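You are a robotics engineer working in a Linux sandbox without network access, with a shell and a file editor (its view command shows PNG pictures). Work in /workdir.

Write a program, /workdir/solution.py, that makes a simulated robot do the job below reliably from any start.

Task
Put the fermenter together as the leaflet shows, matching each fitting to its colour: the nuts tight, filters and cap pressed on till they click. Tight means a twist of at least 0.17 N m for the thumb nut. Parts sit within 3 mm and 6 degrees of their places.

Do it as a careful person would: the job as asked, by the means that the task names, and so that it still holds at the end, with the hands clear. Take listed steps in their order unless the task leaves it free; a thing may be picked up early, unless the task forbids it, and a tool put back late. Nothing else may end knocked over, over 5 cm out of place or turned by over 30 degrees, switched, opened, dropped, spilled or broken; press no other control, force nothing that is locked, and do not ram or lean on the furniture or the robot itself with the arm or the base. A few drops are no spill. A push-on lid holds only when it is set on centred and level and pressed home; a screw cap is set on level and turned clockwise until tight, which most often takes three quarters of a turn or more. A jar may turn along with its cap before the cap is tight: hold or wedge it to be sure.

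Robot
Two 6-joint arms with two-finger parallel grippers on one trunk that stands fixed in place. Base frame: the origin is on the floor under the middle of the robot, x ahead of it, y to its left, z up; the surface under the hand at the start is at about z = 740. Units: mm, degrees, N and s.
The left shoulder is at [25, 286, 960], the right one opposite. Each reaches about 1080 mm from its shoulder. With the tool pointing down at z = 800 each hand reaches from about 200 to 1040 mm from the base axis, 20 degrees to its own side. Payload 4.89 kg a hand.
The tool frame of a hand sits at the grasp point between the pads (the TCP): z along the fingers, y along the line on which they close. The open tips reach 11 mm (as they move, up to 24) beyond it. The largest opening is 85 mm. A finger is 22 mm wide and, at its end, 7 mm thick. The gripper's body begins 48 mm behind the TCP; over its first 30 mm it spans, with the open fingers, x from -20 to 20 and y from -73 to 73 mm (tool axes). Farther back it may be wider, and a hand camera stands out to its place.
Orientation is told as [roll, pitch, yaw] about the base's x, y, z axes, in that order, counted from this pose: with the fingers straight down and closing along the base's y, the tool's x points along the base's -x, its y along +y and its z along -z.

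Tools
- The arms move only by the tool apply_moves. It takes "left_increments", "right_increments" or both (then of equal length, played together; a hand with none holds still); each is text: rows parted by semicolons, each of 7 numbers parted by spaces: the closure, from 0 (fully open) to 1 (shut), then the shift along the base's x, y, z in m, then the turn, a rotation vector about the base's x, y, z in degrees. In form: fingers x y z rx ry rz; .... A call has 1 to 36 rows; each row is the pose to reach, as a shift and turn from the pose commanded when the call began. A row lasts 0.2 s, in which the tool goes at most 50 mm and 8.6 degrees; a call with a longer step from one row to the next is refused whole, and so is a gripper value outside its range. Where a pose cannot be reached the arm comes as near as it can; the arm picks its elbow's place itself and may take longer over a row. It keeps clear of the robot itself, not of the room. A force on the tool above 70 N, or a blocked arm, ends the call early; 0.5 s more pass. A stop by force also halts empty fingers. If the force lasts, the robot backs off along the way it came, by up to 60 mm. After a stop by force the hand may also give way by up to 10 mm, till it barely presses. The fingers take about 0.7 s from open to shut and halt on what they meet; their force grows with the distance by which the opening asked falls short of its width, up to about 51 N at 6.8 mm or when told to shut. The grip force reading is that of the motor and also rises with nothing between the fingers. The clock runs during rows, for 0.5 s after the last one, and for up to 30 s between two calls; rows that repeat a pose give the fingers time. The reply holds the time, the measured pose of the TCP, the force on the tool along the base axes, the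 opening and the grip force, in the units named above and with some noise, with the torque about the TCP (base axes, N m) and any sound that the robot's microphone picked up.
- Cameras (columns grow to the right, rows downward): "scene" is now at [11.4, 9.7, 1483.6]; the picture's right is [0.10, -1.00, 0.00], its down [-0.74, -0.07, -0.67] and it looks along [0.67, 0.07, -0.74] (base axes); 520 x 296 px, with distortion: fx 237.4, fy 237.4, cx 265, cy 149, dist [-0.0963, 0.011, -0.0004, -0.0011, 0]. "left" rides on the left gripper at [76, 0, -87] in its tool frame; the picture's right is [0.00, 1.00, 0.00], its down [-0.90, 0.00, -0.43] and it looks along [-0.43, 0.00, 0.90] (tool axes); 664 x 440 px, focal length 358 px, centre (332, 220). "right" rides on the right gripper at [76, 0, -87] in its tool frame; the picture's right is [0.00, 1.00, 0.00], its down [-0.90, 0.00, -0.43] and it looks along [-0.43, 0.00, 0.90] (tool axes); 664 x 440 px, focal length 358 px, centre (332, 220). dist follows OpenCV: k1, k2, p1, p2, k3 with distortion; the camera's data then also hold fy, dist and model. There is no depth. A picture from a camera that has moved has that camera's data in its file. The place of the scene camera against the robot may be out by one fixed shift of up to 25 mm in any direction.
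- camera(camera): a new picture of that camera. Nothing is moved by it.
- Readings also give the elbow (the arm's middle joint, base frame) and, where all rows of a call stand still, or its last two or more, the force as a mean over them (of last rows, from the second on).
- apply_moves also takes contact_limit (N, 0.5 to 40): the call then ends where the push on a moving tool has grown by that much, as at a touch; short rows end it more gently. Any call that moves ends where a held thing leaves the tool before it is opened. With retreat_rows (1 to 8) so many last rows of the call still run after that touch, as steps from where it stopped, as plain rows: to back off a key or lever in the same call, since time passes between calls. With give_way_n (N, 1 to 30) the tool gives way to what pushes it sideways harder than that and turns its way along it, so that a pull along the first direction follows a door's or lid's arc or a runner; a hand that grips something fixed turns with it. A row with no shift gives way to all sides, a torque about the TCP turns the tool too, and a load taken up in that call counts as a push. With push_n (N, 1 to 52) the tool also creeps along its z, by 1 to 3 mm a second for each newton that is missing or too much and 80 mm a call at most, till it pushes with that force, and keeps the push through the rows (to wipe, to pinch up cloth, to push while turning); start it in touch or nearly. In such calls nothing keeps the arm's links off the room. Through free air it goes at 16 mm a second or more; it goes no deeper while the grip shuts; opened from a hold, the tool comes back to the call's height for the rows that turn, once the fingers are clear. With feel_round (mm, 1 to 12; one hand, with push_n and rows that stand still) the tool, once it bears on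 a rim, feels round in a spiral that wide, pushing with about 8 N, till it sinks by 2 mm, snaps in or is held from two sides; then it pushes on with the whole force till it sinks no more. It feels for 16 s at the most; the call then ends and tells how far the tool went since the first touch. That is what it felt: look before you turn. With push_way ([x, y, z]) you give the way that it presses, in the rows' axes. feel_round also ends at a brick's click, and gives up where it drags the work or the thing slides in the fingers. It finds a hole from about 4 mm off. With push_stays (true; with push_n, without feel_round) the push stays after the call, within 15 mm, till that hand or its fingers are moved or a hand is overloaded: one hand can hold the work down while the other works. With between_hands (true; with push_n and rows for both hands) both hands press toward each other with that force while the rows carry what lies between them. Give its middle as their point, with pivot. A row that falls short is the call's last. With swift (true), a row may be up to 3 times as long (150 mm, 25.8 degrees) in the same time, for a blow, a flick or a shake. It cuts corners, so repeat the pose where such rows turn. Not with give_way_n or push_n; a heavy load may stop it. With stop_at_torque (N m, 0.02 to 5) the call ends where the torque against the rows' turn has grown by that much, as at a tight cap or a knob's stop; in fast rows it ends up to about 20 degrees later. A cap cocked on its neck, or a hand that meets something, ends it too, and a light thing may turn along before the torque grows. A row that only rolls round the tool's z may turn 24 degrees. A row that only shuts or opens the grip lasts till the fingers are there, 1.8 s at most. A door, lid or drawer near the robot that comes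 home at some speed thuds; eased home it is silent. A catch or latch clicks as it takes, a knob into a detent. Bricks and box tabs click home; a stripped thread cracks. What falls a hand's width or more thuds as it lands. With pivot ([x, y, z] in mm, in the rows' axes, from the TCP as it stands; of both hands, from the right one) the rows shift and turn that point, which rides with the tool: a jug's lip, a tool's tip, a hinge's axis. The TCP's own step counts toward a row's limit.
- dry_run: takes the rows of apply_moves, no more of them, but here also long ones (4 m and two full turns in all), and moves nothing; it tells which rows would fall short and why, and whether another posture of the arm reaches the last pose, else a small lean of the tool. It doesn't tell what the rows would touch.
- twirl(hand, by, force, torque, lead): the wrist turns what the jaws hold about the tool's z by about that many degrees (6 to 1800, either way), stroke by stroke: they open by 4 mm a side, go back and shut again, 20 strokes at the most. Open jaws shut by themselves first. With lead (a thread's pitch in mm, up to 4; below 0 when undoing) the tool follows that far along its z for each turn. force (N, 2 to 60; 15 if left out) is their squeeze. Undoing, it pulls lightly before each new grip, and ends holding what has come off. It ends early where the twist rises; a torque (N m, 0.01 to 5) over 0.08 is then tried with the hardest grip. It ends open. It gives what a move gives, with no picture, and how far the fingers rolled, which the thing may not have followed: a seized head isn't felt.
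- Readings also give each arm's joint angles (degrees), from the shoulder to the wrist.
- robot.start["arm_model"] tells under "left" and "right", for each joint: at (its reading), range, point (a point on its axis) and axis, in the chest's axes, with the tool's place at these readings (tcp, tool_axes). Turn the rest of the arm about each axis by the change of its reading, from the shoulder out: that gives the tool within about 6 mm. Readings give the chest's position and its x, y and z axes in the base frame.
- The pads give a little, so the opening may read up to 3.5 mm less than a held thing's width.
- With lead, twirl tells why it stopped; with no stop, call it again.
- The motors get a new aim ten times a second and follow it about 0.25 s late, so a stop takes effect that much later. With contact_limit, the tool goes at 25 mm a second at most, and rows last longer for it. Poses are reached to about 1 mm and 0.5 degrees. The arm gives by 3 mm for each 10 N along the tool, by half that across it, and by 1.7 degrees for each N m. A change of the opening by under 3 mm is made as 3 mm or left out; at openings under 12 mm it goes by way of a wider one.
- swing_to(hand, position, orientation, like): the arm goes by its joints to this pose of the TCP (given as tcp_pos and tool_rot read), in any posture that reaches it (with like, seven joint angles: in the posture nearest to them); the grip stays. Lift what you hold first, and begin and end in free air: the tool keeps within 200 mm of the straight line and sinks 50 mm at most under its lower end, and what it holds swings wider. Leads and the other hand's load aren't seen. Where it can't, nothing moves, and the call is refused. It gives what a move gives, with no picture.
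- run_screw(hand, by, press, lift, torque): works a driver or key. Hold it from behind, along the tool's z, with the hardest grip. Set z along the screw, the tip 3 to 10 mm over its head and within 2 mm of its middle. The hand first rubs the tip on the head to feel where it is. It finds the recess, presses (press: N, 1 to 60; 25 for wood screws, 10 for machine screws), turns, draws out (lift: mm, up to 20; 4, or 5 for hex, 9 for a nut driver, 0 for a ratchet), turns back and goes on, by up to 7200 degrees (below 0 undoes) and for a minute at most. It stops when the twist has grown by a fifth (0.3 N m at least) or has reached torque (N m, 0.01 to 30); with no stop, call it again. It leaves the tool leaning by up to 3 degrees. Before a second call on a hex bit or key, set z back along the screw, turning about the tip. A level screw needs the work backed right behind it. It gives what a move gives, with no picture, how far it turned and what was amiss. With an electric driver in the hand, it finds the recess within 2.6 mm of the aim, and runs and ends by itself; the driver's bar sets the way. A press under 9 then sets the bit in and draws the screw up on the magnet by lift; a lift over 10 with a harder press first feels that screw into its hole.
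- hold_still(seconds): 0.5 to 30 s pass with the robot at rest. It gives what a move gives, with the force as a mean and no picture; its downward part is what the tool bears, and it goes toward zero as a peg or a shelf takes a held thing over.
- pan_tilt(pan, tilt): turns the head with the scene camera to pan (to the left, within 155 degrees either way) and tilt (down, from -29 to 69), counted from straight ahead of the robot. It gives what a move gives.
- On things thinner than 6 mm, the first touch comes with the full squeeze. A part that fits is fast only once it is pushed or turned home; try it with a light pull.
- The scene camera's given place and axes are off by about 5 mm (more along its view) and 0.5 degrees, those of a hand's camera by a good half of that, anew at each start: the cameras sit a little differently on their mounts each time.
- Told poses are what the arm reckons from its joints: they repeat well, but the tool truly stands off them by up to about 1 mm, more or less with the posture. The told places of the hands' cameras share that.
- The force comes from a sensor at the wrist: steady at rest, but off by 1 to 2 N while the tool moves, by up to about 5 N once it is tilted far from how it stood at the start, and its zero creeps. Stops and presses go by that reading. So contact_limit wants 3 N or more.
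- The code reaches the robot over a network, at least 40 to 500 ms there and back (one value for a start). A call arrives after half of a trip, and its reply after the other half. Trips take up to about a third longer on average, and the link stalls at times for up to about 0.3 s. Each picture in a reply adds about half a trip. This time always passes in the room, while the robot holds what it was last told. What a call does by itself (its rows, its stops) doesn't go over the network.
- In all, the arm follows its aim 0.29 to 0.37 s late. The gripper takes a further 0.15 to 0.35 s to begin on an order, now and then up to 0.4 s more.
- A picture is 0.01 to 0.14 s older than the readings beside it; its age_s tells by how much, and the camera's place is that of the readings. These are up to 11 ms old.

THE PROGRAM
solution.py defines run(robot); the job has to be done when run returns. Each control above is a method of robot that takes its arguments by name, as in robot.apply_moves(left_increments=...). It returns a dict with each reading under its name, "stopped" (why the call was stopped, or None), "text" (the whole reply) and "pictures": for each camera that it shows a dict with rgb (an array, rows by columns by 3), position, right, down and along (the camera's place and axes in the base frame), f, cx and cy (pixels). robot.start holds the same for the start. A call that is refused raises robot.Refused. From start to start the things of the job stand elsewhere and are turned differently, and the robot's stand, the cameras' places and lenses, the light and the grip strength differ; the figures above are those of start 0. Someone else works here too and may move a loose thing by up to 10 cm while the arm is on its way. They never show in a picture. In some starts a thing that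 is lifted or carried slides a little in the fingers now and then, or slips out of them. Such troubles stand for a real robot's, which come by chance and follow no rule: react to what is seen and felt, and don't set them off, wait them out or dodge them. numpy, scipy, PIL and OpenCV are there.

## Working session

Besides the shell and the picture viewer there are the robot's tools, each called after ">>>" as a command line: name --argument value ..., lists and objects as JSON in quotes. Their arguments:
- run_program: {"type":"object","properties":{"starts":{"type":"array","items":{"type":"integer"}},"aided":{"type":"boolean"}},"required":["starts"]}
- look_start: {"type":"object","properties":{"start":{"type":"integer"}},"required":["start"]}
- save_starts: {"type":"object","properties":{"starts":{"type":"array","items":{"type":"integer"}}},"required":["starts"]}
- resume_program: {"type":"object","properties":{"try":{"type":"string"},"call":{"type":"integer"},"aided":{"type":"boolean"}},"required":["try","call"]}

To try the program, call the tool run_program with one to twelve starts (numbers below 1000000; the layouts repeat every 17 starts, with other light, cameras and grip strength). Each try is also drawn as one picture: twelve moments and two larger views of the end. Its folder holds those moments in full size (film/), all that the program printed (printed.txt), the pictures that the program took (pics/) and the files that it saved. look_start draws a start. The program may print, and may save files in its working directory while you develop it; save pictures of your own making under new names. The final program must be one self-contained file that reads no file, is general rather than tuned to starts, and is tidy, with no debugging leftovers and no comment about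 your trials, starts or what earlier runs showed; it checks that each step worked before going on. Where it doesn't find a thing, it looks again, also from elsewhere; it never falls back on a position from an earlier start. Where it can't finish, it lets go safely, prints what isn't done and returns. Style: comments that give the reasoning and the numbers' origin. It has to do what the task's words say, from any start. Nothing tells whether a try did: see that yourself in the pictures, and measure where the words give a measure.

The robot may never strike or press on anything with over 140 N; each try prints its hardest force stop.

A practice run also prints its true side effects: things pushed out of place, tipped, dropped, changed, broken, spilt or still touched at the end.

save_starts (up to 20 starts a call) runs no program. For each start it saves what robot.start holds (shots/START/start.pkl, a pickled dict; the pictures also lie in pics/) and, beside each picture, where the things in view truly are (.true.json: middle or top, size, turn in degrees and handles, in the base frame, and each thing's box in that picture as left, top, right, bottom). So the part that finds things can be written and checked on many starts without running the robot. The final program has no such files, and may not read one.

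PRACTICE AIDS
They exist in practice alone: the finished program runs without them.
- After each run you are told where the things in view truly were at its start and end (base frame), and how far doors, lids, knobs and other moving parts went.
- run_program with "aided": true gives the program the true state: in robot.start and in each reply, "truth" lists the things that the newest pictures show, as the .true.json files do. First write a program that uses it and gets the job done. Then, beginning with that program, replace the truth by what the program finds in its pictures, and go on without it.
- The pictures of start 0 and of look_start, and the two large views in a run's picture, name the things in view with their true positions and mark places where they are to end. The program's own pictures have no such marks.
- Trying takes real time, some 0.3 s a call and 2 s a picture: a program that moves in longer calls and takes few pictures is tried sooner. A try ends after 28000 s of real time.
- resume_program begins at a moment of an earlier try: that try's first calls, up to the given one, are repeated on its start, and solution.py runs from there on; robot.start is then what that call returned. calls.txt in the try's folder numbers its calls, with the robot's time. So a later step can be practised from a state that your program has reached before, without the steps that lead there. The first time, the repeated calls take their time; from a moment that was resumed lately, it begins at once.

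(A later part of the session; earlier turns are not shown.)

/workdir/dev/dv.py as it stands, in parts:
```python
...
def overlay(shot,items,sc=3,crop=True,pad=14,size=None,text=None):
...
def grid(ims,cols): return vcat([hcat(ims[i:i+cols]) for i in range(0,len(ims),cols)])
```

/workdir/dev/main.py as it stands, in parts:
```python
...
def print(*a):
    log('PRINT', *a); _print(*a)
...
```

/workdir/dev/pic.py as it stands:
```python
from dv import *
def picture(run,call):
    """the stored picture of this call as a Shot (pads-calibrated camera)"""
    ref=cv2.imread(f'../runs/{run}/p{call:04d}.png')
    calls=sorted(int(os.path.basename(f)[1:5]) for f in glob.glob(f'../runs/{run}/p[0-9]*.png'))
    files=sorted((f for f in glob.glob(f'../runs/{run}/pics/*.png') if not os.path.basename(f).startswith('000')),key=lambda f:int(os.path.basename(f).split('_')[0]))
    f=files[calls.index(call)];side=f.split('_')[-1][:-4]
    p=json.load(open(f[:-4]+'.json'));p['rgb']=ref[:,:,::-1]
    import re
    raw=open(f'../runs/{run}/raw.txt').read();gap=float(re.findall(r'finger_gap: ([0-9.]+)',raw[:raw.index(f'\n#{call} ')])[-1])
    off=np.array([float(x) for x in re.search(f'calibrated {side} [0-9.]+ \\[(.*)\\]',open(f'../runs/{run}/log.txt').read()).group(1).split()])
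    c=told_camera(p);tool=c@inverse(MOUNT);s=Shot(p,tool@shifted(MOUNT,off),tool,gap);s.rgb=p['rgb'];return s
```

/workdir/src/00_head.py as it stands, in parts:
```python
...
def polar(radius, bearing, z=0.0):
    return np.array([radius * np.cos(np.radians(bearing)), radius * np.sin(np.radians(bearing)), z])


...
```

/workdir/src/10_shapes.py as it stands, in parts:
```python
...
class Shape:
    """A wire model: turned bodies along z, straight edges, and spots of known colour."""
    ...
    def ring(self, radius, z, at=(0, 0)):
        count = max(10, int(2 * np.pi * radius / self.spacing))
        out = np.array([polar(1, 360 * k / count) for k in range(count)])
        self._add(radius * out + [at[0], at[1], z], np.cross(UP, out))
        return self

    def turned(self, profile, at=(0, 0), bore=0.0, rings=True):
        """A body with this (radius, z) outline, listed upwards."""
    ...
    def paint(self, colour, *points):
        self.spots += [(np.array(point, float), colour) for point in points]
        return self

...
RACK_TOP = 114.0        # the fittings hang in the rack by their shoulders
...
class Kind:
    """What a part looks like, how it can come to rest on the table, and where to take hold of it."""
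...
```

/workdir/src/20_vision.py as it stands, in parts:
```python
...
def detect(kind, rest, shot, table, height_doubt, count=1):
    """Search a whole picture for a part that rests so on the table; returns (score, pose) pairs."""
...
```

```bash
cd /workdir && cat src/55_wrench.py src/60_job.py; cat dev/main.py
```

```text
# ------------------------------------------------------------------------------- turning nuts

PITCH = 1.0             # of the M6 rods
TIGHT = 0.25            # N m: the 0.17 asked for, and four times the reading's noise


def longest_swing(costs):
    """The ends of the longest unbroken run of yaws in which a stance can be had."""
    runs = [np.argmax(np.isinf(np.r_[np.roll(costs, -k), np.inf])) for k in range(len(YAWS))]
    return YAWS[np.argmax(runs)] + np.array([0, (max(runs) - 1) * YAWS[1]])


class Wrench:
    """A hand that turns a nut on its rod, stroke by stroke.

    Unlike the robot's own twirl it can lean, to reach a far rod, and keeps the camera off things.
    """

    def __init__(self, bench, nut):
        def merit(stance):              # a unit of cost is worth 30 degrees of stroke
            return np.ptp(longest_swing(stance[2])) - 30 * stance[2].min()

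        best = max(stances(bench.arms, grasps(nut.kind), nut, bench.others(nut), bench.table), key=merit, default=None)
        if best is None or np.ptp(longest_swing(best[2])) < 30:
            raise Setback("no hand has room to turn the nut")
        self.nut, self.arm, self.grasp = nut, best[0], best[1]
        self.end, self.start = longest_swing(best[2])           # clockwise, the yaw falls
        self.stroke = self.start - self.end
        log("  wrench", self.arm.side, self.stroke, angle(self.grasp.pose[:3, 2], -UP), self.grasp.opening, self.arm.slack(self._pose(self.start)))  # dev
        bench.travel(self.arm, shifted(self._pose(self.start), UP * APPROACH), self.grasp.opening)
        bench.follow(self.arm.shoot())
        if self.arm.feel(self._pose(self.start), 6):
            raise Setback("the fingers met something on their way down to the nut")

    def _pose(self, yaw):
        return pose_at(self.nut.pose[:3, 3], turn(yaw)) @ self.grasp.pose

    @property
    def _yaw(self):
        middle = (self.start + self.end) / 2
        return middle + wrap(heading((self.arm.aim @ inverse(self.grasp.pose))[:3, 0]) - middle)

    def _arc(self, to, pitch=0.0):
        """Rows to this yaw: 24 degrees are allowed for a mere roll, 8.6 for a leaning hand."""
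        pace = 22 if angle(self.grasp.pose[:3, 2], -UP) < 1 else 8
        yaws = np.linspace(self._yaw, to, 2 + int(abs(to - self._yaw) / pace))
        return [shifted(self._pose(yaw), UP * pitch * (yaw - yaws[0]) / 360) for yaw in yaws]

    def _turn(self, to, **options):
        before = self._yaw
        stop = self.arm.play(self._arc(to, PITCH), **options)
        self.nut.pose = shifted(self.nut.pose, UP * PITCH * (self._yaw - before) / 360)
        return stop

    def _twist(self):
        """The torque against a clockwise turn, about the rod."""
        lever = (self.arm.pose - self.nut.pose)[:3, 3] / 1000
        return (self.arm.torque + np.cross(lever, self.arm.force))[2]

    def _take(self, yaw, gap):
        """Take a new grip in this yaw; returns what the twist read with the fingers still free."""
        self.arm.play([self.grasp.opening, *self._arc(yaw)])
        zero = self._twist()
        self.arm.grip(gap)
        if abs(self.arm.gap - self.grasp.width) > 3:
            self.release()
            raise Setback("the fingers missed the nut on its rod")
        return zero

    def release(self):
        self.arm.grip(self.grasp.opening)

    def spin(self, degrees):
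        """Turn the nut that far clockwise, or until it binds."""
        while abs(degrees) > 1:
            first, stroke = self.start if degrees > 0 else self.end, np.clip(degrees, -self.stroke, self.stroke)
            self._take(first, self.grasp.width - 4)
            f0 = self.arm.force  # dev
            degrees = 0 if self._turn(first - stroke, stop_at_torque=0.2) else degrees - stroke
            log("    stroke", round(degrees), f0, self.arm.force, self._twist(), self.arm.gap)  # dev
        self.release()

    def tighten(self):
        """Turn until the nut is tight, by small steps once it bears; returns how far that was."""
        turned, small_steps = 0, 2
        while turned < 360 * THREAD / PITCH:
            zero, twist = self._take(self.start, 0), 0.0
            twists = []  # dev
            while self._yaw > self.end + 1 and twist < TIGHT:
                # The twist grows by up to 0.04 N m a degree, and a fast turn stops 20 degrees late.
                if small_steps:
                    self._turn(max(self.end, self._yaw - 6))
                    twist = self._twist() - zero
                    small_steps = 3 if twist > 0.06 else small_steps - 1
                elif self._turn(self.end, stop_at_torque=0.12):
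                    small_steps = 4
                twists.append(round(twist * 100))  # dev
            turned += self.start - self._yaw
            log("    twists", round(turned), zero, *twists, self.arm.force)  # dev
            if twist >= TIGHT:
                self.release()          # the sensor's zero shifts as the hand turns: read it again
                log("    released", twist + zero - self._twist())  # dev
                if twist + zero - self._twist() > TIGHT - 0.03:
                    return turned
        self.release()
        raise Setback("a nut keeps turning without getting tight")


# ------------------------------------------------------------------------------------ the job

ATTEMPTS = 6
SEATED = 3.0, 6.0       # mm and degrees, from the task


class Job(Bench):
    """Takes the parts one by one to their seats."""

    def __init__(self, robot):
        super().__init__(robot)
        self.seated = {}                # the part in each step's seat
        self.last_seen = self.gaze      # where to begin looking for a part that is gone
        self.rack_moved = False

    # -- carrying a part

    def sight(self, thing, shot, spread):
        """Make sure that a loose part still lies as it did: someone may have moved it."""
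        before = thing.pose
        if self.refit(thing, [shot], spread) < FAINT or angle(before[:3, 2], thing.pose[:3, 2]) > 25:
            raise Setback(f"the {thing.name} no longer lay as it had been seen")

    def pick(self, plan):
        thing, arm, grasp = plan.thing, plan.arm, plan.grasp
        gap = grasp.opening if thing.kind.shape.radius > 30 else WIDEST
        self.sight(thing, self.look_at(arm, thing, (thing.pose @ grasp.pose)[:3, :3], gap), 4)
        self.travel(arm, shifted(thing.pose @ grasp.pose, UP * APPROACH), grasp.opening)
        self.sight(thing, arm.shoot(), 1.5)
        tool = thing.pose @ grasp.pose
        if arm.feel(tool, 6) and distance(arm.pose, tool) > 2.5:
            raise Setback(f"the fingers met something on their way down to the {thing.name}")
        arm.grip(0)
        log("  gripped", arm.gap, grasp.width, arm.force, arm.pose[:3, 3] - tool[:3, 3])  # dev
        if not grasp.width - 3.5 < arm.gap < grasp.width + 2.5:     # the pads give by up to 3.5
            width = arm.gap
            arm.grip(grasp.opening)
            raise Setback(f"the fingers closed to {width:.0f} mm on the {thing.name}")
        arm.load, arm.hold = thing, inverse(grasp.pose)

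    def measure_hold(self, plan, shot):
        """Fit the part between the fingers; there it may have slid, or swung about their line."""
        arm, thing = plan.arm, plan.thing
        about, expected = shot.tool @ pose_at(plan.grasp.point), shot.tool @ arm.hold
        pose, score = fit_warily(thing.kind.shape, expected, [shot], (1, 0.4, 1, 1, 1.5, 1), (5, 0.5, 5, 2, 8, 2), about)
        log("  hold", round(score, 2), (inverse(about) @ pose @ inverse(expected) @ about)[:3, 3], turn_between(expected, pose) @ about[:3, :3], arm.gap, arm.force)  # dev
        show(shot, [(thing.kind.shape, pose)], f"held {thing.name} {score:4.2f}")  # dev
        if score > FAINT:
            thing.pose, arm.hold = pose, inverse(shot.tool) @ pose

    def lower(self, plan):
        """Let the held part down until something bears it; tells whether that is its seat."""
        arm, tool = plan.arm, plan.goal @ inverse(plan.arm.hold)
        if arm.feel(shifted(tool, UP * (plan.entry + 6)), 7):
            return False
        # A light touch first, then enough to slide down a chamfer, then a search for the hole.
        for limit, search in ((7, False), (12, False), (7, True), (7, True)):
            if search:
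                stop = arm.play([arm.aim] * 3, push_n=6, feel_round=3, push_way=[0, 0, -1])
                log("  felt round", arm.pose[:3, 3] - tool[:3, 3], stop)  # dev
            # The arm lags, and gives 0.5 mm for each newton, so the aim lies well under the seat.
            arm.feel(shifted(arm.aim, UP * (tool[2, 3] - arm.aim[2, 3] - 20)), limit, pace=3)
            log("  lowered", limit, arm.pose[:3, 3] - tool[:3, 3], arm.force, arm.clicked)  # dev
            if arm.pose[2, 3] - tool[2, 3] < SEATED[0]:
                break
        return abs(arm.pose[2, 3] - tool[2, 3]) < SEATED[0]

    def set_down(self, plan, base=None):
        """Measure part and seat in one picture, so that the camera's errors cancel, and lower the part."""
        arm = plan.arm
        for _ in range(3):
            self.travel(arm, arm.within_reach(shifted(plan.goal @ inverse(arm.hold), UP * (plan.entry + 45))))
            shot = arm.shoot()
            self.measure_hold(plan, shot)
            if base:
                before, score = base.pose, self.follow(shot)
                if base is not self.anchor:
                    score = np.fmax(score, self.refit(base, [shot], 1.0))
                if score < ABSENT:
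                    raise Setback("the fermenter no longer stood where it had been seen")
                plan.goal = base.pose @ inverse(before) @ plan.goal
            if self.lower(plan):
                return
            arm.withdraw(max(5, (plan.goal - plan.thing.pose)[2, 3] + plan.entry + 6))
        raise Setback(f"the {plan.thing.name} did not go down into its place")

    def carry(self, plan, base=None):
        """Take a part to its goal or, failing that, back.  Afterwards it has to be found anew."""
        thing, arm = plan.thing, plan.arm
        try:
            self.pick(plan)
        finally:
            self.things.remove(thing)
            self.last_seen = thing.middle
        back = replace(plan, goal=thing.pose, entry=draw_out(thing) - 12)
        try:
            arm.withdraw(draw_out(thing))
            self.set_down(plan, base)
        except Setback:
            if arm.load:
                arm.troubles.append(plan.goal @ plan.grasp.pose)
                self.put_back(back)
            raise
        finally:
            self.let_go(plan)

    def put_back(self, plan):
        arm = plan.arm
        log("put back")  # dev
        try:
            self.set_down(plan)
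        except Setback:
            if arm.load:                # wherever it is now, it is not let go before something bears it
                arm.feel(shifted(arm.aim, UP * (self.table - arm.aim[2, 3])), 7)

    def let_go(self, plan):
        arm = plan.arm
        arm.load, self.last_seen = None, plan.thing.middle
        arm.move(plan.grasp.opening, arm.within_reach(shifted(arm.aim, UP * APPROACH)), pace=15)

    # -- bringing a part to its seat

    def seat(self, step):
        return self.named(step.base)[0].pose @ pose_at(step.seat, turn(step.yaw))

    def inspect(self, step, arm):
        """Look for the step's part in its seat, from up to three sides; tells whether it sits there."""
        thing, askew = Thing(step.part, self.seat(step)), None
        self.things.append(thing)
        for yaw in (0, 70, -70):
            shot = self.look_at(arm, thing, tool_axes(arm.bearing(thing.middle) + yaw, -5))
            self.follow(shot)
            thing.pose = self.seat(step)
            shape, covers = thing.kind.head, self.covers(thing)
            spin = float(thing.kind.repeat > 0)
            pose, score = fit_warily(shape, thing.pose, [shot], (1, 1, 0.8, 0, 0, spin), (3, 3, 4, 5, 5, 4 * spin), None, covers)
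            offset = np.linalg.norm(apply(pose, shape.middle) - thing.middle)
            log("  inspect", thing.name, round(score, 2), apply(pose, shape.middle) - thing.middle, turn_between(thing.pose, pose))  # dev
            show(shot, [(shape, pose, covers)], f"seated {thing.name} {score:4.2f}")  # dev
            if score > FAINT and offset < SEATED[0] and angle(pose[:3, 2], UP) < SEATED[1]:
                thing.pose = pose_at(apply(pose, shape.middle) - shape.middle, turn(heading(pose[:3, 0])))
                thing.mounted, self.seated[step] = True, thing
                return True
            askew = pose if score > SURE and pose[2, 3] > thing.pose[2, 3] else askew
        if askew is None:
            self.things.remove(thing)
        else:
            thing.pose = askew          # it is taken again from there
        return False

    def relay(self, thing, goal, entry):
        """A plan that lays a part down where one grasp can take it on to its goal."""
        others = self.others(thing)
        for spot in self.free_spots(thing):
            options = []
            for rest in thing.kind.rests.values():
                for yaw in range(0, 360, 45) if rest[2, 2] < 0.9 else (0,) * int(rest[2, 3] == 0):
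                    halfway = Thing(thing.name, pose_at((*spot, self.table), turn(yaw)) @ rest)
                    second = best_plan(self.arms, halfway, goal, entry, others, self.table)
                    first = second and best_plan(self.arms, thing, halfway.pose, 10, others, self.table, keyed=False)
                    if first:
                        options.append(replace(first, cost=first.cost + second.cost))
            if options:
                return min(options, key=lambda plan: plan.cost)
        return None

    def make_room(self, thing):
        """Draw the rack off a part that it keeps the hand from, by less than the 5 cm allowed."""
        rack = next((rack for rack in self.named("rack") if distance(rack.pose, thing.pose) < 220), None)
        plans = []
        if rack and not self.rack_moved:
            rooms = Room([rack], self.table), Room(self.others(rack), -np.inf)
            for arm, grasp in itertools.product(self.arms, grasps(rack.kind)):
                costs = grasp.cost + stance_costs(arm, grasp, rack.pose, rooms, APPROACH)
                plans += [Plan(costs[k], rack, arm, replace(grasp, pose=YAW_POSES[k] @ grasp.pose), rack.pose, 0)
                          for k in np.flatnonzero((YAWS % 180 == 0) & np.isfinite(costs))]
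        if not plans:
            raise Setback(f"no grasp takes the {thing.name} to its place")
        plan = min(plans, key=lambda plan: plan.cost)
        log("make room", describe(plan))  # dev
        arm, riders = plan.arm, [rack] + [other for other in self.things if other.racked]
        away = -np.sign(apply(inverse(rack.pose), thing.middle)[1]) * rack.pose[:3, 1]
        front = np.c_[apply(rack.pose, np.linspace((-135, 0, 0), (135, 0, 0), 40)) + 31 * away, np.full(40, 3)]
        room = Room([other for other in self.things if other not in riders], -np.inf)
        way = next((way for way in range(0, 40, 2) if room.around(front + (*way * away, 0)) < 0), 40)
        self.pick(plan)
        before, self.rack_moved, arm.load = arm.pose, True, None
        for leg, limit in ((4 * UP, 20), (way * away, 10), (-15 * UP, 10)):
            arm.feel(shifted(arm.aim, leg), limit, pace=2)
            log("  rack", (arm.pose - before)[:3, 3], arm.force, arm.gap)  # dev
        for rider in riders:
            rider.pose = shifted(rider.pose, (arm.pose - before)[:3, 3] * (1, 1, 0))
        self.let_go(plan)

    def lacking(self, name):
        return [step.part for step in STEPS if step.part == name][len(self.named(name)):]

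    def mount(self, step):
        base = self.named(step.base)[0]
        for _ in range(4):
            self.search(self.lacking(step.part), self.last_seen)
            loose = [thing for thing in self.named(step.part) if not thing.mounted]
            if not loose:               # it may have dropped right into its seat
                if self.inspect(step, self.arm_for(base.middle)):
                    return
                raise Setback(f"the {step.part} is nowhere to be seen")
            plans = [best_plan(self.arms, thing, self.seat(step), step.entry, self.others(thing), self.table)
                     for thing in loose]
            plan = min(filter(None, plans), key=lambda plan: plan.cost, default=None)
            if plan:
                log("plan", describe(plan))  # dev
                self.carry(plan, base)
                if not self.inspect(step, plan.arm):
                    break
                return
            plan = self.relay(loose[0], self.seat(step), step.entry)
            if plan:
                log("relay", describe(plan))  # dev
                self.carry(plan)
            else:
                self.make_room(loose[0])
        raise Setback(f"the {step.part} does not sit in its place")

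    # -- making it fast

    def press(self, thing):
        """Press on its top until it clicks: between the pads it would slide at about 25 N."""
        if any(arm.clicked for arm in self.arms):
            return
        arm, grasp, costs = min(stances(self.arms, presses(thing.kind), thing, self.others(thing), self.table),
                                key=lambda stance: stance[2].min(), default=(None,) * 3)
        if not arm:
            raise Setback(f"no hand has room to press on the {thing.name}")
        stance = YAW_POSES[np.argmin(costs)] @ grasp.pose
        self.travel(arm, shifted(stance, thing.pose[:3, 3] + UP * APPROACH), 0)
        self.follow(arm.shoot())
        tool = shifted(stance, thing.pose[:3, 3])
        if not arm.feel(shifted(tool, -UP * 12), 5, pace=3) or distance(arm.pose, tool) > 5:
            raise Setback(f"the fingers did not find the top of the {thing.name}")
        log("  touched", arm.side, angle(tool[:3, 2], -UP), arm.pose[:3, 3] - tool[:3, 3], arm.clicked)  # dev
        for push in (20, 30, 40, 52):   # push fits take up to 45 N
            if not arm.clicked:
                stop = arm.play([arm.aim] * 8, push_n=push, push_way=[0, 0, -1])
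                log("  pressed", push, arm.pose[:3, 3] - tool[:3, 3], arm.force, arm.gap, arm.clicked, stop)  # dev
        arm.withdraw(APPROACH)
        if not arm.clicked:
            raise Setback(f"the {thing.name} did not click")

    def nut_height(self, step, shot):
        """How far over the plate a nut is; it can only have moved along its rod."""
        self.follow(shot)
        nut, seat = self.seated[step], self.seat(step)
        pose, score = fit(nut.kind.shape, shifted(seat, UP * (nut.pose - seat)[2, 3]), [shot], (0.2, 0.2, 3, 0, 0, 0))
        log("  nut height", pose[2, 3] - seat[2, 3] + THREAD, pose[2, 3] - self.table, score)  # dev
        show(shot, [(nut.kind.shape, pose)], f"screwed nut {score:4.2f}")  # dev
        if not score > FAINT:
            self.things.remove(self.seated.pop(step))
            raise Setback("the nut no longer shows on its rod")
        nut.pose = pose
        return pose[2, 3] - seat[2, 3] + THREAD

    def run_down(self, step):
        """Screw a nut down to just over the plate: tightened alone, it would lever the plate up."""
        wrench = Wrench(self, self.seated[step])
        for _ in range(5):
            height = self.nut_height(step, wrench.arm.shoot())
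            if height < 1.0:
                return wrench.arm.withdraw(APPROACH)
            wrench.spin(360 * (min(height, THREAD) - 0.4) / PITCH)
        wrench.spin(-360 * (max(0, THREAD - height) + 2) / PITCH)
        self.seated.pop(step).mounted = False
        raise Setback("the nut did not run down its thread, and is set on again")

    def tighten_nuts(self):
        """Crosswise, and round again until none of them has come loose by the others."""
        for _ in range(4):
            turned = []
            for step in NUTS:
                wrench = Wrench(self, self.seated[step])
                turned.append(wrench.tighten())
                wrench.arm.withdraw(APPROACH)
            if max(turned) < 45:        # so much can go by the give of pads and wrist
                break

    # -- the whole

    def do(self, step):
        if step not in self.seated:
            self.mount(step)
        if step.finish == "click":
            self.press(self.seated[step])
        if step.finish == "screw":
            self.run_down(step)

    def persist(self, action, *arguments):
        """Try again after a setback, with a fresh look at the fermenter."""
        for attempt in range(ATTEMPTS):
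            try:
                if attempt and any(thing.mounted for thing in self.things):
                    self.find_fermenter()
                return action(*arguments)
            except Setback as setback:
                if attempt == ATTEMPTS - 1:
                    raise
                print(f"Trying again: {setback}.")
                for arm in self.arms:
                    arm.troubles.append(arm.aim)

    def complete(self, step):
        for arm in self.arms:
            arm.clicked, arm.troubles = False, []
        self.persist(self.do, step)
        if step is NUTS[-1]:
            self.persist(self.tighten_nuts)

    def clear_hands(self):
        for arm in self.arms:
            try:
                self.travel(arm, arm.home)
            except Setback as setback:
                print(f"The {arm.side} hand stays where it is: {setback}.")


def run(robot):
    job, to_do = Job(robot), list(STEPS)
    try:
        job.persist(job.survey)
        while to_do:
            job.complete(to_do[0])
            to_do.pop(0)
        print("The fermenter is put together.")
    except Setback as setback:
        print(f"Giving up: {setback}.  Not done: {', '.join(step.part for step in to_do)}.")
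    job.clear_hands()


# ---- dev only
import sys, time, pickle, json, traceback
np.set_printoptions(precision=1, suppress=True, linewidth=200)
LOG = open('log.txt', 'w', buffering=1); RAW = open('raw.txt', 'w', buffering=1)
TRUTH = open('truth.txt', 'w', buffering=1)
STATE = dict(calls=0, t=0, n=0, t0=time.time())
def log(*a):
    LOG.write(f"[{STATE['calls']} {STATE['t']:.0f}s] " + ' '.join(f'{x:.2f}' if isinstance(x, float) else str(x) for x in a) + '\n')
_print = print
def print(*a):
    log('PRINT', *a); _print(*a)
def describe(plan):
    thing = plan.thing
    f = lambda t: f"yaw {heading(-t[:3,0]):.0f} lean {np.sign(-t[2,0]) * angle(t[:3,2], -UP):.0f} slack {plan.arm.slack(t):.0f}"
    return f"{thing.name} {thing.middle} {plan.arm.side} cost {plan.cost:.1f} open {plan.grasp.opening} | {f(thing.pose @ plan.grasp.pose)} | {f(plan.goal @ plan.grasp.pose)} {plan.goal[:3,3]}"
def show(shot, items, text):
    im = np.clip(shot.image, 0, 255).astype(np.uint8)[:, :, ::-1]; px = []; cols = []
    for it in items:
        v = Outline(it[0], it[1], shot, it[2] if len(it) > 2 else ())
        if not len(v.points): continue
        v.match(it[1], 2.0); m = v.misses(it[1])
        px.append(v.pixels(it[1])); cols += [(0, 255, 0) if abs(a) < 0.7 and w > 0 else (0, 0, 255) if w > 0 else (255, 0, 255) for a, w in zip(m, v.weights)]
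    if not px: return
    px = np.vstack(px)
    lo = np.maximum(px.min(0) - 20, 0).astype(int); hi = np.minimum(px.max(0) + 20, shot.size).astype(int); sc = 380 / max(hi - lo)
    im = cv2.resize(im[lo[1]:hi[1], lo[0]:hi[0]], None, fx=sc, fy=sc, interpolation=cv2.INTER_CUBIC)
    for p, c in zip(px, cols): cv2.circle(im, tuple(int(v) for v in np.rint((p - lo + .5) * sc - .5)), 1, c, -1)
    im = im[::-1, ::-1].copy(); cv2.putText(im, f"{STATE['calls']} {text}", (2, 12), 0, .45, (0, 255, 255), 1)
    STATE['n'] += 1; name = f"o{STATE['calls']:04d}_{STATE['n']:03d}_{text[:-5].replace(' ', '_')}"
    cv2.imwrite(name + '.jpg', im)
    FITS.append((name, text, STATE.get('pic'), shot.camera, shot.tool, shot.gap, items[0][1])); pickle.dump(FITS, open('fits.pkl', 'wb'))
FITS = []
class Spy:
    def __init__(self, robot): self.robot = robot; self.start = robot.start
    def __getattr__(self, name):
        def call(**k):
            STATE['calls'] += 1
            RAW.write(f"\n#{STATE['calls']} {name} " + str({a: (f"{b.count(';') + 1} rows ..{b.split(';')[-1]}" if 'incr' in a else b) for a, b in k.items()}) + '\n')
            r = getattr(self.robot, name)(**k)
            STATE['t'] = r.get('time_s', STATE['t'])
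            side = k.get('hand') or ('left' if 'left_increments' in k else 'right'); other = 'left' if side == 'right' else 'right'
            RAW.write(' | '.join(l.replace(side + '_', '') for l in r['text'].split('\n') if not l.startswith((other, 'chest', 'head', side + '_elbow', side + ' joints allow'))) + f" STOP={r['stopped']} " + str([x for x in r if x not in self.start and 'mean' not in x and 'allow' not in x]) + '\n')
            if name == 'camera': STATE['pic'] = f"p{STATE['calls']:04d}.png"; cv2.imwrite(STATE['pic'], np.asarray(r['pictures'][k['camera']]['rgb'])[:, :, ::-1]); STATE['f'] = r['pictures'][k['camera']]['f']
            if r.get('heard') or r['stopped'] and 'asked' not in r['stopped'] or 'leant' in r['text']: log('    !!', r.get('heard'), r['stopped'])
            if r.get('truth') and name == 'camera': TRUTH.write(json.dumps([STATE['calls'], r['truth']]) + '\n')
            return r
        return call
def dump(job, k):
    pickle.dump(dict(k=k, calls=STATE['calls'], table=job.table, outline=job.outline, things=[(t.name, t.pose, t.mounted) for t in job.things], seated={STEPS.index(a): job.things.index(b) for a, b in job.seated.items()},
                     arms=[(a.told_mount, a.mount, a.aim, a.asked_gap) for a in job.arms], start={a: b for a, b in job.arms[0].robot.start.items() if a != 'pictures'}), open(f'state{k:02d}.pkl', 'wb'))
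def restore(robot):
    d = pickle.loads(bytes.fromhex(RESUME)); robot.start = {**d['start'], **robot.start}; job = Job(robot); STATE['calls'] = d['calls']
    job.table, job.outline = d['table'], d['outline']
    for n, p, m in d['things']: job.things.append(Thing(n, p)); job.things[-1].mounted = m
    job.seated = {STEPS[a]: job.things[b] for a, b in d['seated'].items()}
    for a, v in zip(job.arms, d['arms']): a.told_mount, a.mount, a.aim, a.asked_gap = v; a.play([a.aim])
    return job, d['k']
def mishap(job, step, mode):
    if mode == 'flip' and step.part in ('nut', 'cap') and step is not NUTS[1]:
        try:
            thing = [t for t in job.named(step.part) if not t.mounted][0]
            goal = pose_at((*job.free_spots(thing)[1], job.table)) @ thing.kind.rests['upside down']
            plan = job.relay(thing, goal, 10); log('MISHAP', describe(plan)); job.carry(plan); job.search([step.part], job.last_seen)
            thing = job.things[-1]; plan = best_plan(job.arms, thing, goal, 10, job.others(thing), job.table); log('MISHAP', describe(plan)); job.carry(plan)
            job.search([step.part], job.last_seen)
            for t in job.named('nut')[:-1] if step.part == 'nut' else (): t.name = 'x'
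            job.lacking = lambda name: Job.lacking(job, name)[len(job.named('x')) * (name == 'nut'):]
        except Exception: log(traceback.format_exc())
        return
    for t in job.named('x'): t.name = 'nut'
    if mode == 'flip' and step.part in ('vessel', 'cage', 'gasket', 'head plate', 'stirrer'): return
    def pick(plan):
        del job.pick; job.pick(plan); arm = plan.arm
        arm.withdraw(35 if mode == 'flip' or step.part == 'vessel' else draw_out(plan.thing) + 10)
        if mode == 'drop' and plan.thing.kind.shape.foot < 0:
            tool = shifted(arm.aim, polar(-110, heading(arm.aim[:3, 3]))); arm.move(tool, shifted(tool, -UP * 60))
        arm.load = None; arm.grip(plan.grasp.width + 20); arm.withdraw(32); raise Setback('MISHAP ' + step.part)
    job.pick = pick
def run(robot):
    robot = Spy(robot); robot.Refused = robot.robot.Refused
    try:
        if RESUME: job, first = restore(robot)
        else: job, first = Job(robot), 0; job.persist(job.survey)
        mode = MODES.get(round(robot.start['left_tcp_pos'][0] * 10)); log('mode', mode)
        for k in range(first, min(LAST, len(STEPS))):
            if mode and k in (7, 8): continue
            if mode: mishap(job, STEPS[k], mode)
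            dump(job, k); log('=== step', k, STEPS[k].part, 'real', round(time.time() - STATE['t0']))
            job.complete(STEPS[k])
        dump(job, min(LAST, len(STEPS)))
        if LAST > 18:
            plate = job.anchor; arm = job.arm_for(plate.middle); t = Thing('nut', shifted(plate.pose, UP * 20))
            for yaw in (-35, 35): job.look_at(arm, replace_radius(t), tool_axes(arm.bearing(t.middle) + yaw, 40), WIDEST)
        job.clear_hands(); print('END')
    except Exception:
        log(traceback.format_exc()); _print('FAILED', traceback.format_exc()[-300:])
def replace_radius(t): t.kind = KINDS['gasket']; return t
```

```bash
cd /workdir/dev && cat t24.py && cat ed.py && cat dv.py && cat st.py && cat t9.py t27.py t32.py && time python3 t24.py
```

```text
from pic import *
K=KINDS['temperature probe'];ims=[]
for c in (329,334,336):
    s=picture('017_start103',c)
    r=detect(K,K.rests['lying'],s,742.7,1.0,2)
    print(c,[(round(a,2),apply(p,K.shape.middle)) for a,p in r])
    best=max(((*fit(K.shape,pose_at((577,-256,742.7),turn(y))@K.rests['lying'],[s],(4,4,1,0,0,4))[::-1],) for y in range(-110,-70,5)),key=lambda a:a[0])
    print(best[0],apply(best[1],K.shape.middle), s.colours['yellow'].sum())
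    ims.append(overlay(s,[(K.shape,best[1])],size=440))
cv2.imwrite('../v/a.png',grid(ims,3))
def sub(p,a,b,n=1):
    p='/workdir/'+p;s=open(p).read(); assert s.count(a)>=1,(p,a); open(p,'w').write(s.replace(a,b) if n==0 else s.replace(a,b,n))
def between(p,a,b,new):
    p='/workdir/'+p;s=open(p).read();i=s.index(a);j=s.index(b,i) if b else len(s);open(p,'w').write(s[:i]+new+s[j:])
import glob,sys,json,pickle,time,os
HERE=os.path.dirname(os.path.abspath(__file__))
for f in sorted(glob.glob(HERE+'/../src/*.py')): exec(compile(open(f).read(),f,'exec'))
from geo import load,hcat,vcat
log=print
show=lambda *a:None
np.set_printoptions(precision=2,suppress=True,linewidth=170)
MOUNT=pose_at([76,0,-87],np.array([[0,1,0],[-.902,0,-.4317],[-.4317,0,.902]]).T)
def mkshot(p,gap=85):
    c=told_camera(p);s=Shot(p,c,c@inverse(MOUNT),gap);s.rgb=p['rgb'];return s
def overlay(shot,items,sc=3,crop=True,pad=14,size=None,text=None):
    im=np.clip(getattr(shot,'rgb',shot.image),0,255).astype(np.uint8)[:,:,::-1]
    px=[];cols=[]
    for it in items:
        v=Outline(it[0],it[1],shot,it[2] if len(it)>2 else ())
        if not len(v.points): continue
        v.match(it[1],2.0);m=v.misses(it[1])
        px.append(v.pixels(it[1]));cols+=[(0,255,0) if abs(a)<0.7 and w>0 else (0,0,255) if w>0 else (255,0,255) for a,w in zip(m,v.weights)]
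    px=np.vstack(px) if px else np.array([[0,0],[663,439.]])
    lo=np.maximum(px.min(0)-pad,0).astype(int) if crop else np.array([0,0]);hi=np.minimum(px.max(0)+pad,shot.size).astype(int) if crop else shot.size
    if size: sc=size/max(hi-lo)
    im=cv2.resize(im[lo[1]:hi[1],lo[0]:hi[0]],None,fx=sc,fy=sc,interpolation=cv2.INTER_CUBIC)
    for p,c in zip(px,cols): cv2.circle(im,tuple(np.rint((p-lo+.5)*sc-.5).astype(int)),1 if sc>1.3 else 0,c,-1)
    im=im[::-1,::-1].copy()
    if text: cv2.putText(im,text,(2,12),0,.42,(0,255,255),1)
    return im
def grid(ims,cols): return vcat([hcat(ims[i:i+cols]) for i in range(0,len(ims),cols)])
from dv import *
class R: pass
def state(run,k,saved):
    d=pickle.load(open(f'../runs/{run}/state{k:02d}.pkl','rb'));r=R();r.start={**pickle.load(open(f'../shots/{saved}/start.pkl','rb')),**d['start']};job=Job(r)
    job.table,job.outline=d['table'],d['outline']
    for n,p,m in d['things']: job.things.append(Thing(n,p));job.things[-1].mounted=m
    job.seated={STEPS[a]:job.things[b] for a,b in d['seated'].items()}
    for a,v in zip(job.arms,d['arms']): a.told_mount,a.mount,a.aim,a.asked_gap=v
    return job
from dv import *
from multiprocessing import Pool
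NAMES={'fermenter stand':'stand','glass vessel':'vessel','baffle cage':'cage','stirrer motor':'motor','thumb nut':'nut','pipe cap':'cap','stirrer holder':'holder'}
class R: pass
def world(s):
    st=pickle.load(open(f'../shots/{s}/start.pkl','rb'));r=R();r.start=st
    job=Job(r);seen={}
    for q in os.listdir('../shots'):
      if int(q)%17==s%17 and (int(q) in (95,112,129))==(s in (95,112,129)):
        for f in sorted(glob.glob(f'../shots/{q}/**/*.true.json',recursive=True)):
          for t in json.load(open(f))['things']:
            if not any(k[0]==t['name'] and np.hypot(k[1]-t['centre'][0],k[2]-t['centre'][1])<8 for k in seen): seen[(t['name'],round(t['centre'][0]),round(t['centre'][1]))]=t
    tz=[t for t in json.load(open(f'../shots/{s}/pics/000_scene.true.json'))['things'] if 'stand' in t['name']][0]['foot_top_z'][0];T=[]
    for t in seen.values():
        n=NAMES.get(t['name'],t['name'])
        if n=='leaflet': T.append(Thing(n,pose_at((*t['centre'][:2],tz),turn(t['yaw']))@pose_at((0,-75,0))))
        elif n in KINDS: T.append(Thing(n,pose_at((*t['centre'][:2],tz),turn(t['yaw']+{'cage':30,'stirrer':-90}.get(n,0)))@list(KINDS[n].rests.values())[0]))
    T.append(rack_under([t for t in T if t.kind.shape.foot<0]))
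    job.things,job.table=T,tz;job.outline=cv2.convexHull(np.float32([t.pose[:2,3] for t in T]))
    return job
def short(p): return 'NONE' if not p else '%s%d/%.0f'%(p.arm.side[0],round(angle(p.grasp.pose[:3,2],-UP)),p.cost)
def one(s):
    job=world(s);out=[str([n for n in KINDS if len(job.named(n))>(4 if n=='nut' else 1)])];t0=time.time()
    for step in STEPS:
        c=[t for t in job.named(step.part) if not t.mounted]
        if not c: continue
        th=c[0];goal=job.seat(step)
        p=best_plan(job.arms,th,goal,step.entry,job.others(th),job.table)
        if not p:
            q=job.relay(th,goal,step.entry)
        out.append(step.part[:4]+':'+(short(p) if p else 'via '+short(q)))
        th.pose=goal;th.mounted=True
    return s,' '.join(out),round(time.time()-t0)
if __name__=='__main__':
  for r in Pool(2).imap(one,list(map(int,sys.argv[1:]))): print(*r)
from t9 import *
def one(s):
    job=world(s);out=[];t0=time.time();rng=np.random.default_rng(s)
    job.things=[t for t in job.things if t.name in ('stand','rack','leaflet','holder','motor')]
    for step in STEPS[:15]:
        th=Thing(step.part,job.seat(step));th.mounted=True;job.things.append(th)
    for step in STEPS[15:18]:
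        th=Thing(step.part,np.eye(4));th.pose=pose_at((*job.free_spots(th)[3],job.table),turn(rng.uniform(0,360)))@list(th.kind.rests.values())[0];job.things.append(th);goal=job.seat(step)
        p=best_plan(job.arms,th,goal,step.entry,job.others(th),job.table)
        out.append(step.part[:4]+':'+(short(p) if p else 'via '+short(job.relay(th,goal,step.entry))))
        th.pose=goal;th.mounted=True
        st=min(stances(job.arms, presses(th.kind), th, job.others(th), job.table),key=lambda stance: stance[2].min(), default=None)
        out.append('p%d/%.1f'%(round(angle(st[1].pose[:3,2],-UP)),st[2].min()) if st else 'NOPRESS')
    return s,' '.join(out),round(time.time()-t0)
if __name__=='__main__':
  for r in Pool(2).imap(one,list(map(int,sys.argv[1:]))): print(*r)
from st import *
exec(open('main.py').read().split('def describe')[1].split('def show')[0].join(['def describe','']))
def go(job,step,th):
    t=time.time();p=best_plan(job.arms,th,job.seat(step),step.entry,job.others(th),job.table);k='plan'
    if not p: p=job.relay(th,job.seat(step),step.entry);k='relay'
    print(k,p and describe(p),round(time.time()-t))
if __name__=='__main__':
  job=state('018_start2',2,2);go(job,STEPS[2],job.named('stirrer')[0])
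  job=state('018_start8',17,8);go(job,STEPS[17],job.named('air filter')[0])
  job=state('018_start6',8,6);go(job,STEPS[8],[t for t in job.named('nut') if not t.mounted][0])
329 [(0.39, array([ 577.63, -256.94,  751.55])), (0.35, array([844.9 ,  12.23, 751.74]))]
0.4171273112297058 [ 572.68 -256.4   751.62] 1669
334 [(0.42, array([ 577.53, -256.59,  751.83])), (0.36, array([795.59, 107.87, 751.47]))]
0.46171659231185913 [ 577.43 -256.51  751.88] 2723
336 [(0.46, array([ 577.81, -256.68,  751.84])), (0.31, array([783.62,  69.  , 751.57]))]
0.46807920932769775 [ 577.99 -256.79  751.83] 2194
real	0m2.618s
user	0m2.716s
sys	0m0.071s
```

```bash
cd /workdir; ls runs | tail -30
```

```text
007_start14
007_start3
007_start7
008_start1
009_start1
009_start12
010_start1
010_start12
010_start5
011_start1
012_start106
012_start109
013_start106
013_start109
013_start112
013_start117
017_start103
017_start107
017_start109
017_start111
017_start112
017_start146
018_start0
018_start13
018_start146
018_start16
018_start2
018_start4
018_start6
018_start8
```

```bash
cd /workdir/dev && cat > t24b.py <<'E'
from pic import *
import sys
def fit2(tip,sp,colour="yellow", length=92, stem=3, body=8.85, height=34, nub=5):
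    def head():
        shape = Shape(2).turned([(body, 0), (body, height - 2)])
        shape.turned([(nub, height), (nub, height + 8.3)])
        return shape.paint(colour, *[(0, 0, share * height) for share in (0.4, 0.25, 0.55)],
                           *[polar(body - 1.5, bearing, height - 1) for bearing in (0, 90, 180, 270)])
    neck = [(stem, -25), (6, -19)] if stem < 6 else []
    whole = head().turned([(stem / 3, -length), (stem, 5 - length), *neck, (6, 0)], rings=False)
    if tip:
        whole.spacing = tip; whole.ring(stem, stem - 1 - length)
    whole.spacing = sp
    return Kind(whole, [(0, height - 1, 2 * body, 20)], upright=RACK_TOP, lying=body, head=head())
ims=[]
for tip,sp in ((0,2),(0.7,5),(0,5),(0,3.5),(2,5)):
  K=fit2(tip,sp)
  out=[]
  for c in (329,334,336):
    s=picture('017_start103',c)
    r=detect(K,K.rests['lying'],s,742.7,1.0,2)
    out.append([round(a,2) for a,p in r])
    if (tip,sp) in ((0,2),(0.7,5)): ims.append(overlay(s,[(K.shape,r[0][1])],size=440))
  print(tip,sp,out)
cv2.imwrite('../v/a.png',grid(ims,3))
E
python3 t24b.py; cat t33.py t34.py
```

```text
0 2 [[0.53, 0.45], [0.57, 0.36], [0.52, 0.37]]
0.7 5 [[0.39, 0.35], [0.42, 0.36], [0.46, 0.31]]
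0 5 [[0.52, 0.47], [0.5, 0.36], [0.41, 0.35]]
0 3.5 [[0.46, 0.42], [0.54, 0.35], [0.48, 0.36]]
2 5 [[0.59, 0.42], [0.52, 0.35], [0.45, 0.33]]
from dv import *
import re
N={'vessel':'glass vessel','cage':'baffle cage','motor':'stirrer motor','nut':'thumb nut','cap':'pipe cap'}
n=0;low=[]
for run in sorted(glob.glob('../runs/01[378]_*')):
    if not os.path.exists(run+'/fits.pkl') or '013_start106' in run: continue
    T=dict(json.loads(l) for l in open(run+'/truth.txt'));L=open(run+'/log.txt').read()
    F={int(r[0][1:5]):r for r in pickle.load(open(run+'/fits.pkl','rb')) if r[1].startswith('held')}
    for m in re.finditer(r'warily (\S+) (\S+)\n\[(\d+) \d+s\]   hold (\S+) \[(.*?)\] \[(.*?)\]',L):
        c=int(m[3]);d,r=(np.array(m[k].split(),float) for k in (5,6));name=F[c][1][5:-5];n+=1
        if float(m[4])<0.45: low.append((name[:6],m[4]))
        if abs(d).max()>1.6 or abs(r).max()>2.6:
            p=F[c][6];mid=apply(p,KINDS[name].shape.middle)
            t=min([t for t in T.get(c,[]) if t['name']==N.get(name,name)],key=lambda t:np.linalg.norm(t['centre']-mid),default=None)
            print(run[8:],c,name[:10],m[1],m[2],d,r,'tilt',round(angle(p[:3,2],UP)),t and (t['tilt'],(mid-t['centre']).round()))
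print(n,low)
from t10 import *
import re,dv,collections
from multiprocessing import Pool
dv.log=lambda *a:None
cases=[]
for run in sorted(glob.glob('../runs/01[78]_*')):
    L=open(run+'/log.txt').read();F={int(r[0][1:5]):r for r in shots(run) if r[1].startswith('held')}
    for m in re.finditer(r'gripped .*\n.*warily (\S+) (\S+)\n\[(\d+) \d+s\]   hold (\S+) \[(.*?)\] \[(.*?)\]',L):
        c=int(m[3]);d,r=(np.array(m[k].split(),float) for k in (5,6));name=F[c][1][5:-5]
        if KINDS[name].shape.foot<0 or len(sys.argv)>1: cases.append((run,name,F[c],d,r))
def one(case):
    run,name,rec,d,r=case;s=get(run,rec);about=s.tool@pose_at((0,0,16));K=KINDS[name]
    exp=about@inverse(nudges(np.r_[d,r])[0])@inverse(about)@rec[6];out=[]
    for e in (exp,shifted(exp,UP*5)):
      for sp in ((1, 0.4, 1, 1, 1.5, 1), (5, 0.5, 5, 2, 8, 2)):
        p,sc=fit(K.shape,e,[s],sp,about);out+=[sc,(turn_between(exp,p)@about[:3,:3])[1],(p-exp)[2,3]]
    return name,out
R=collections.defaultdict(list)
for n,o in Pool(2).map(one,cases): R[n].append(o)
for n,v in R.items():
    v=np.array(v);gain=v[:,3]-v[:,0];wrong=(abs(v[:,4])>3)|(abs(v[:,5])>2.5);g2=v[:,9]-v[:,6];need=abs(v[:,8])>2
    print(f'{n[:10]:10} {len(v)} score {v[:,0].min():.2f} {np.median(v[:,0]):.2f} swing {v[:,1].mean():.1f}+-{v[:,1].std():.1f} max {abs(v[:,1]).max():.1f} dz {v[:,2].mean():.1f} false gain',np.sort(gain[wrong])[::-1][:3],'| slid 5: gain',np.sort(g2[need])[:4],'found',(abs(v[:,11])<2).sum())
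```

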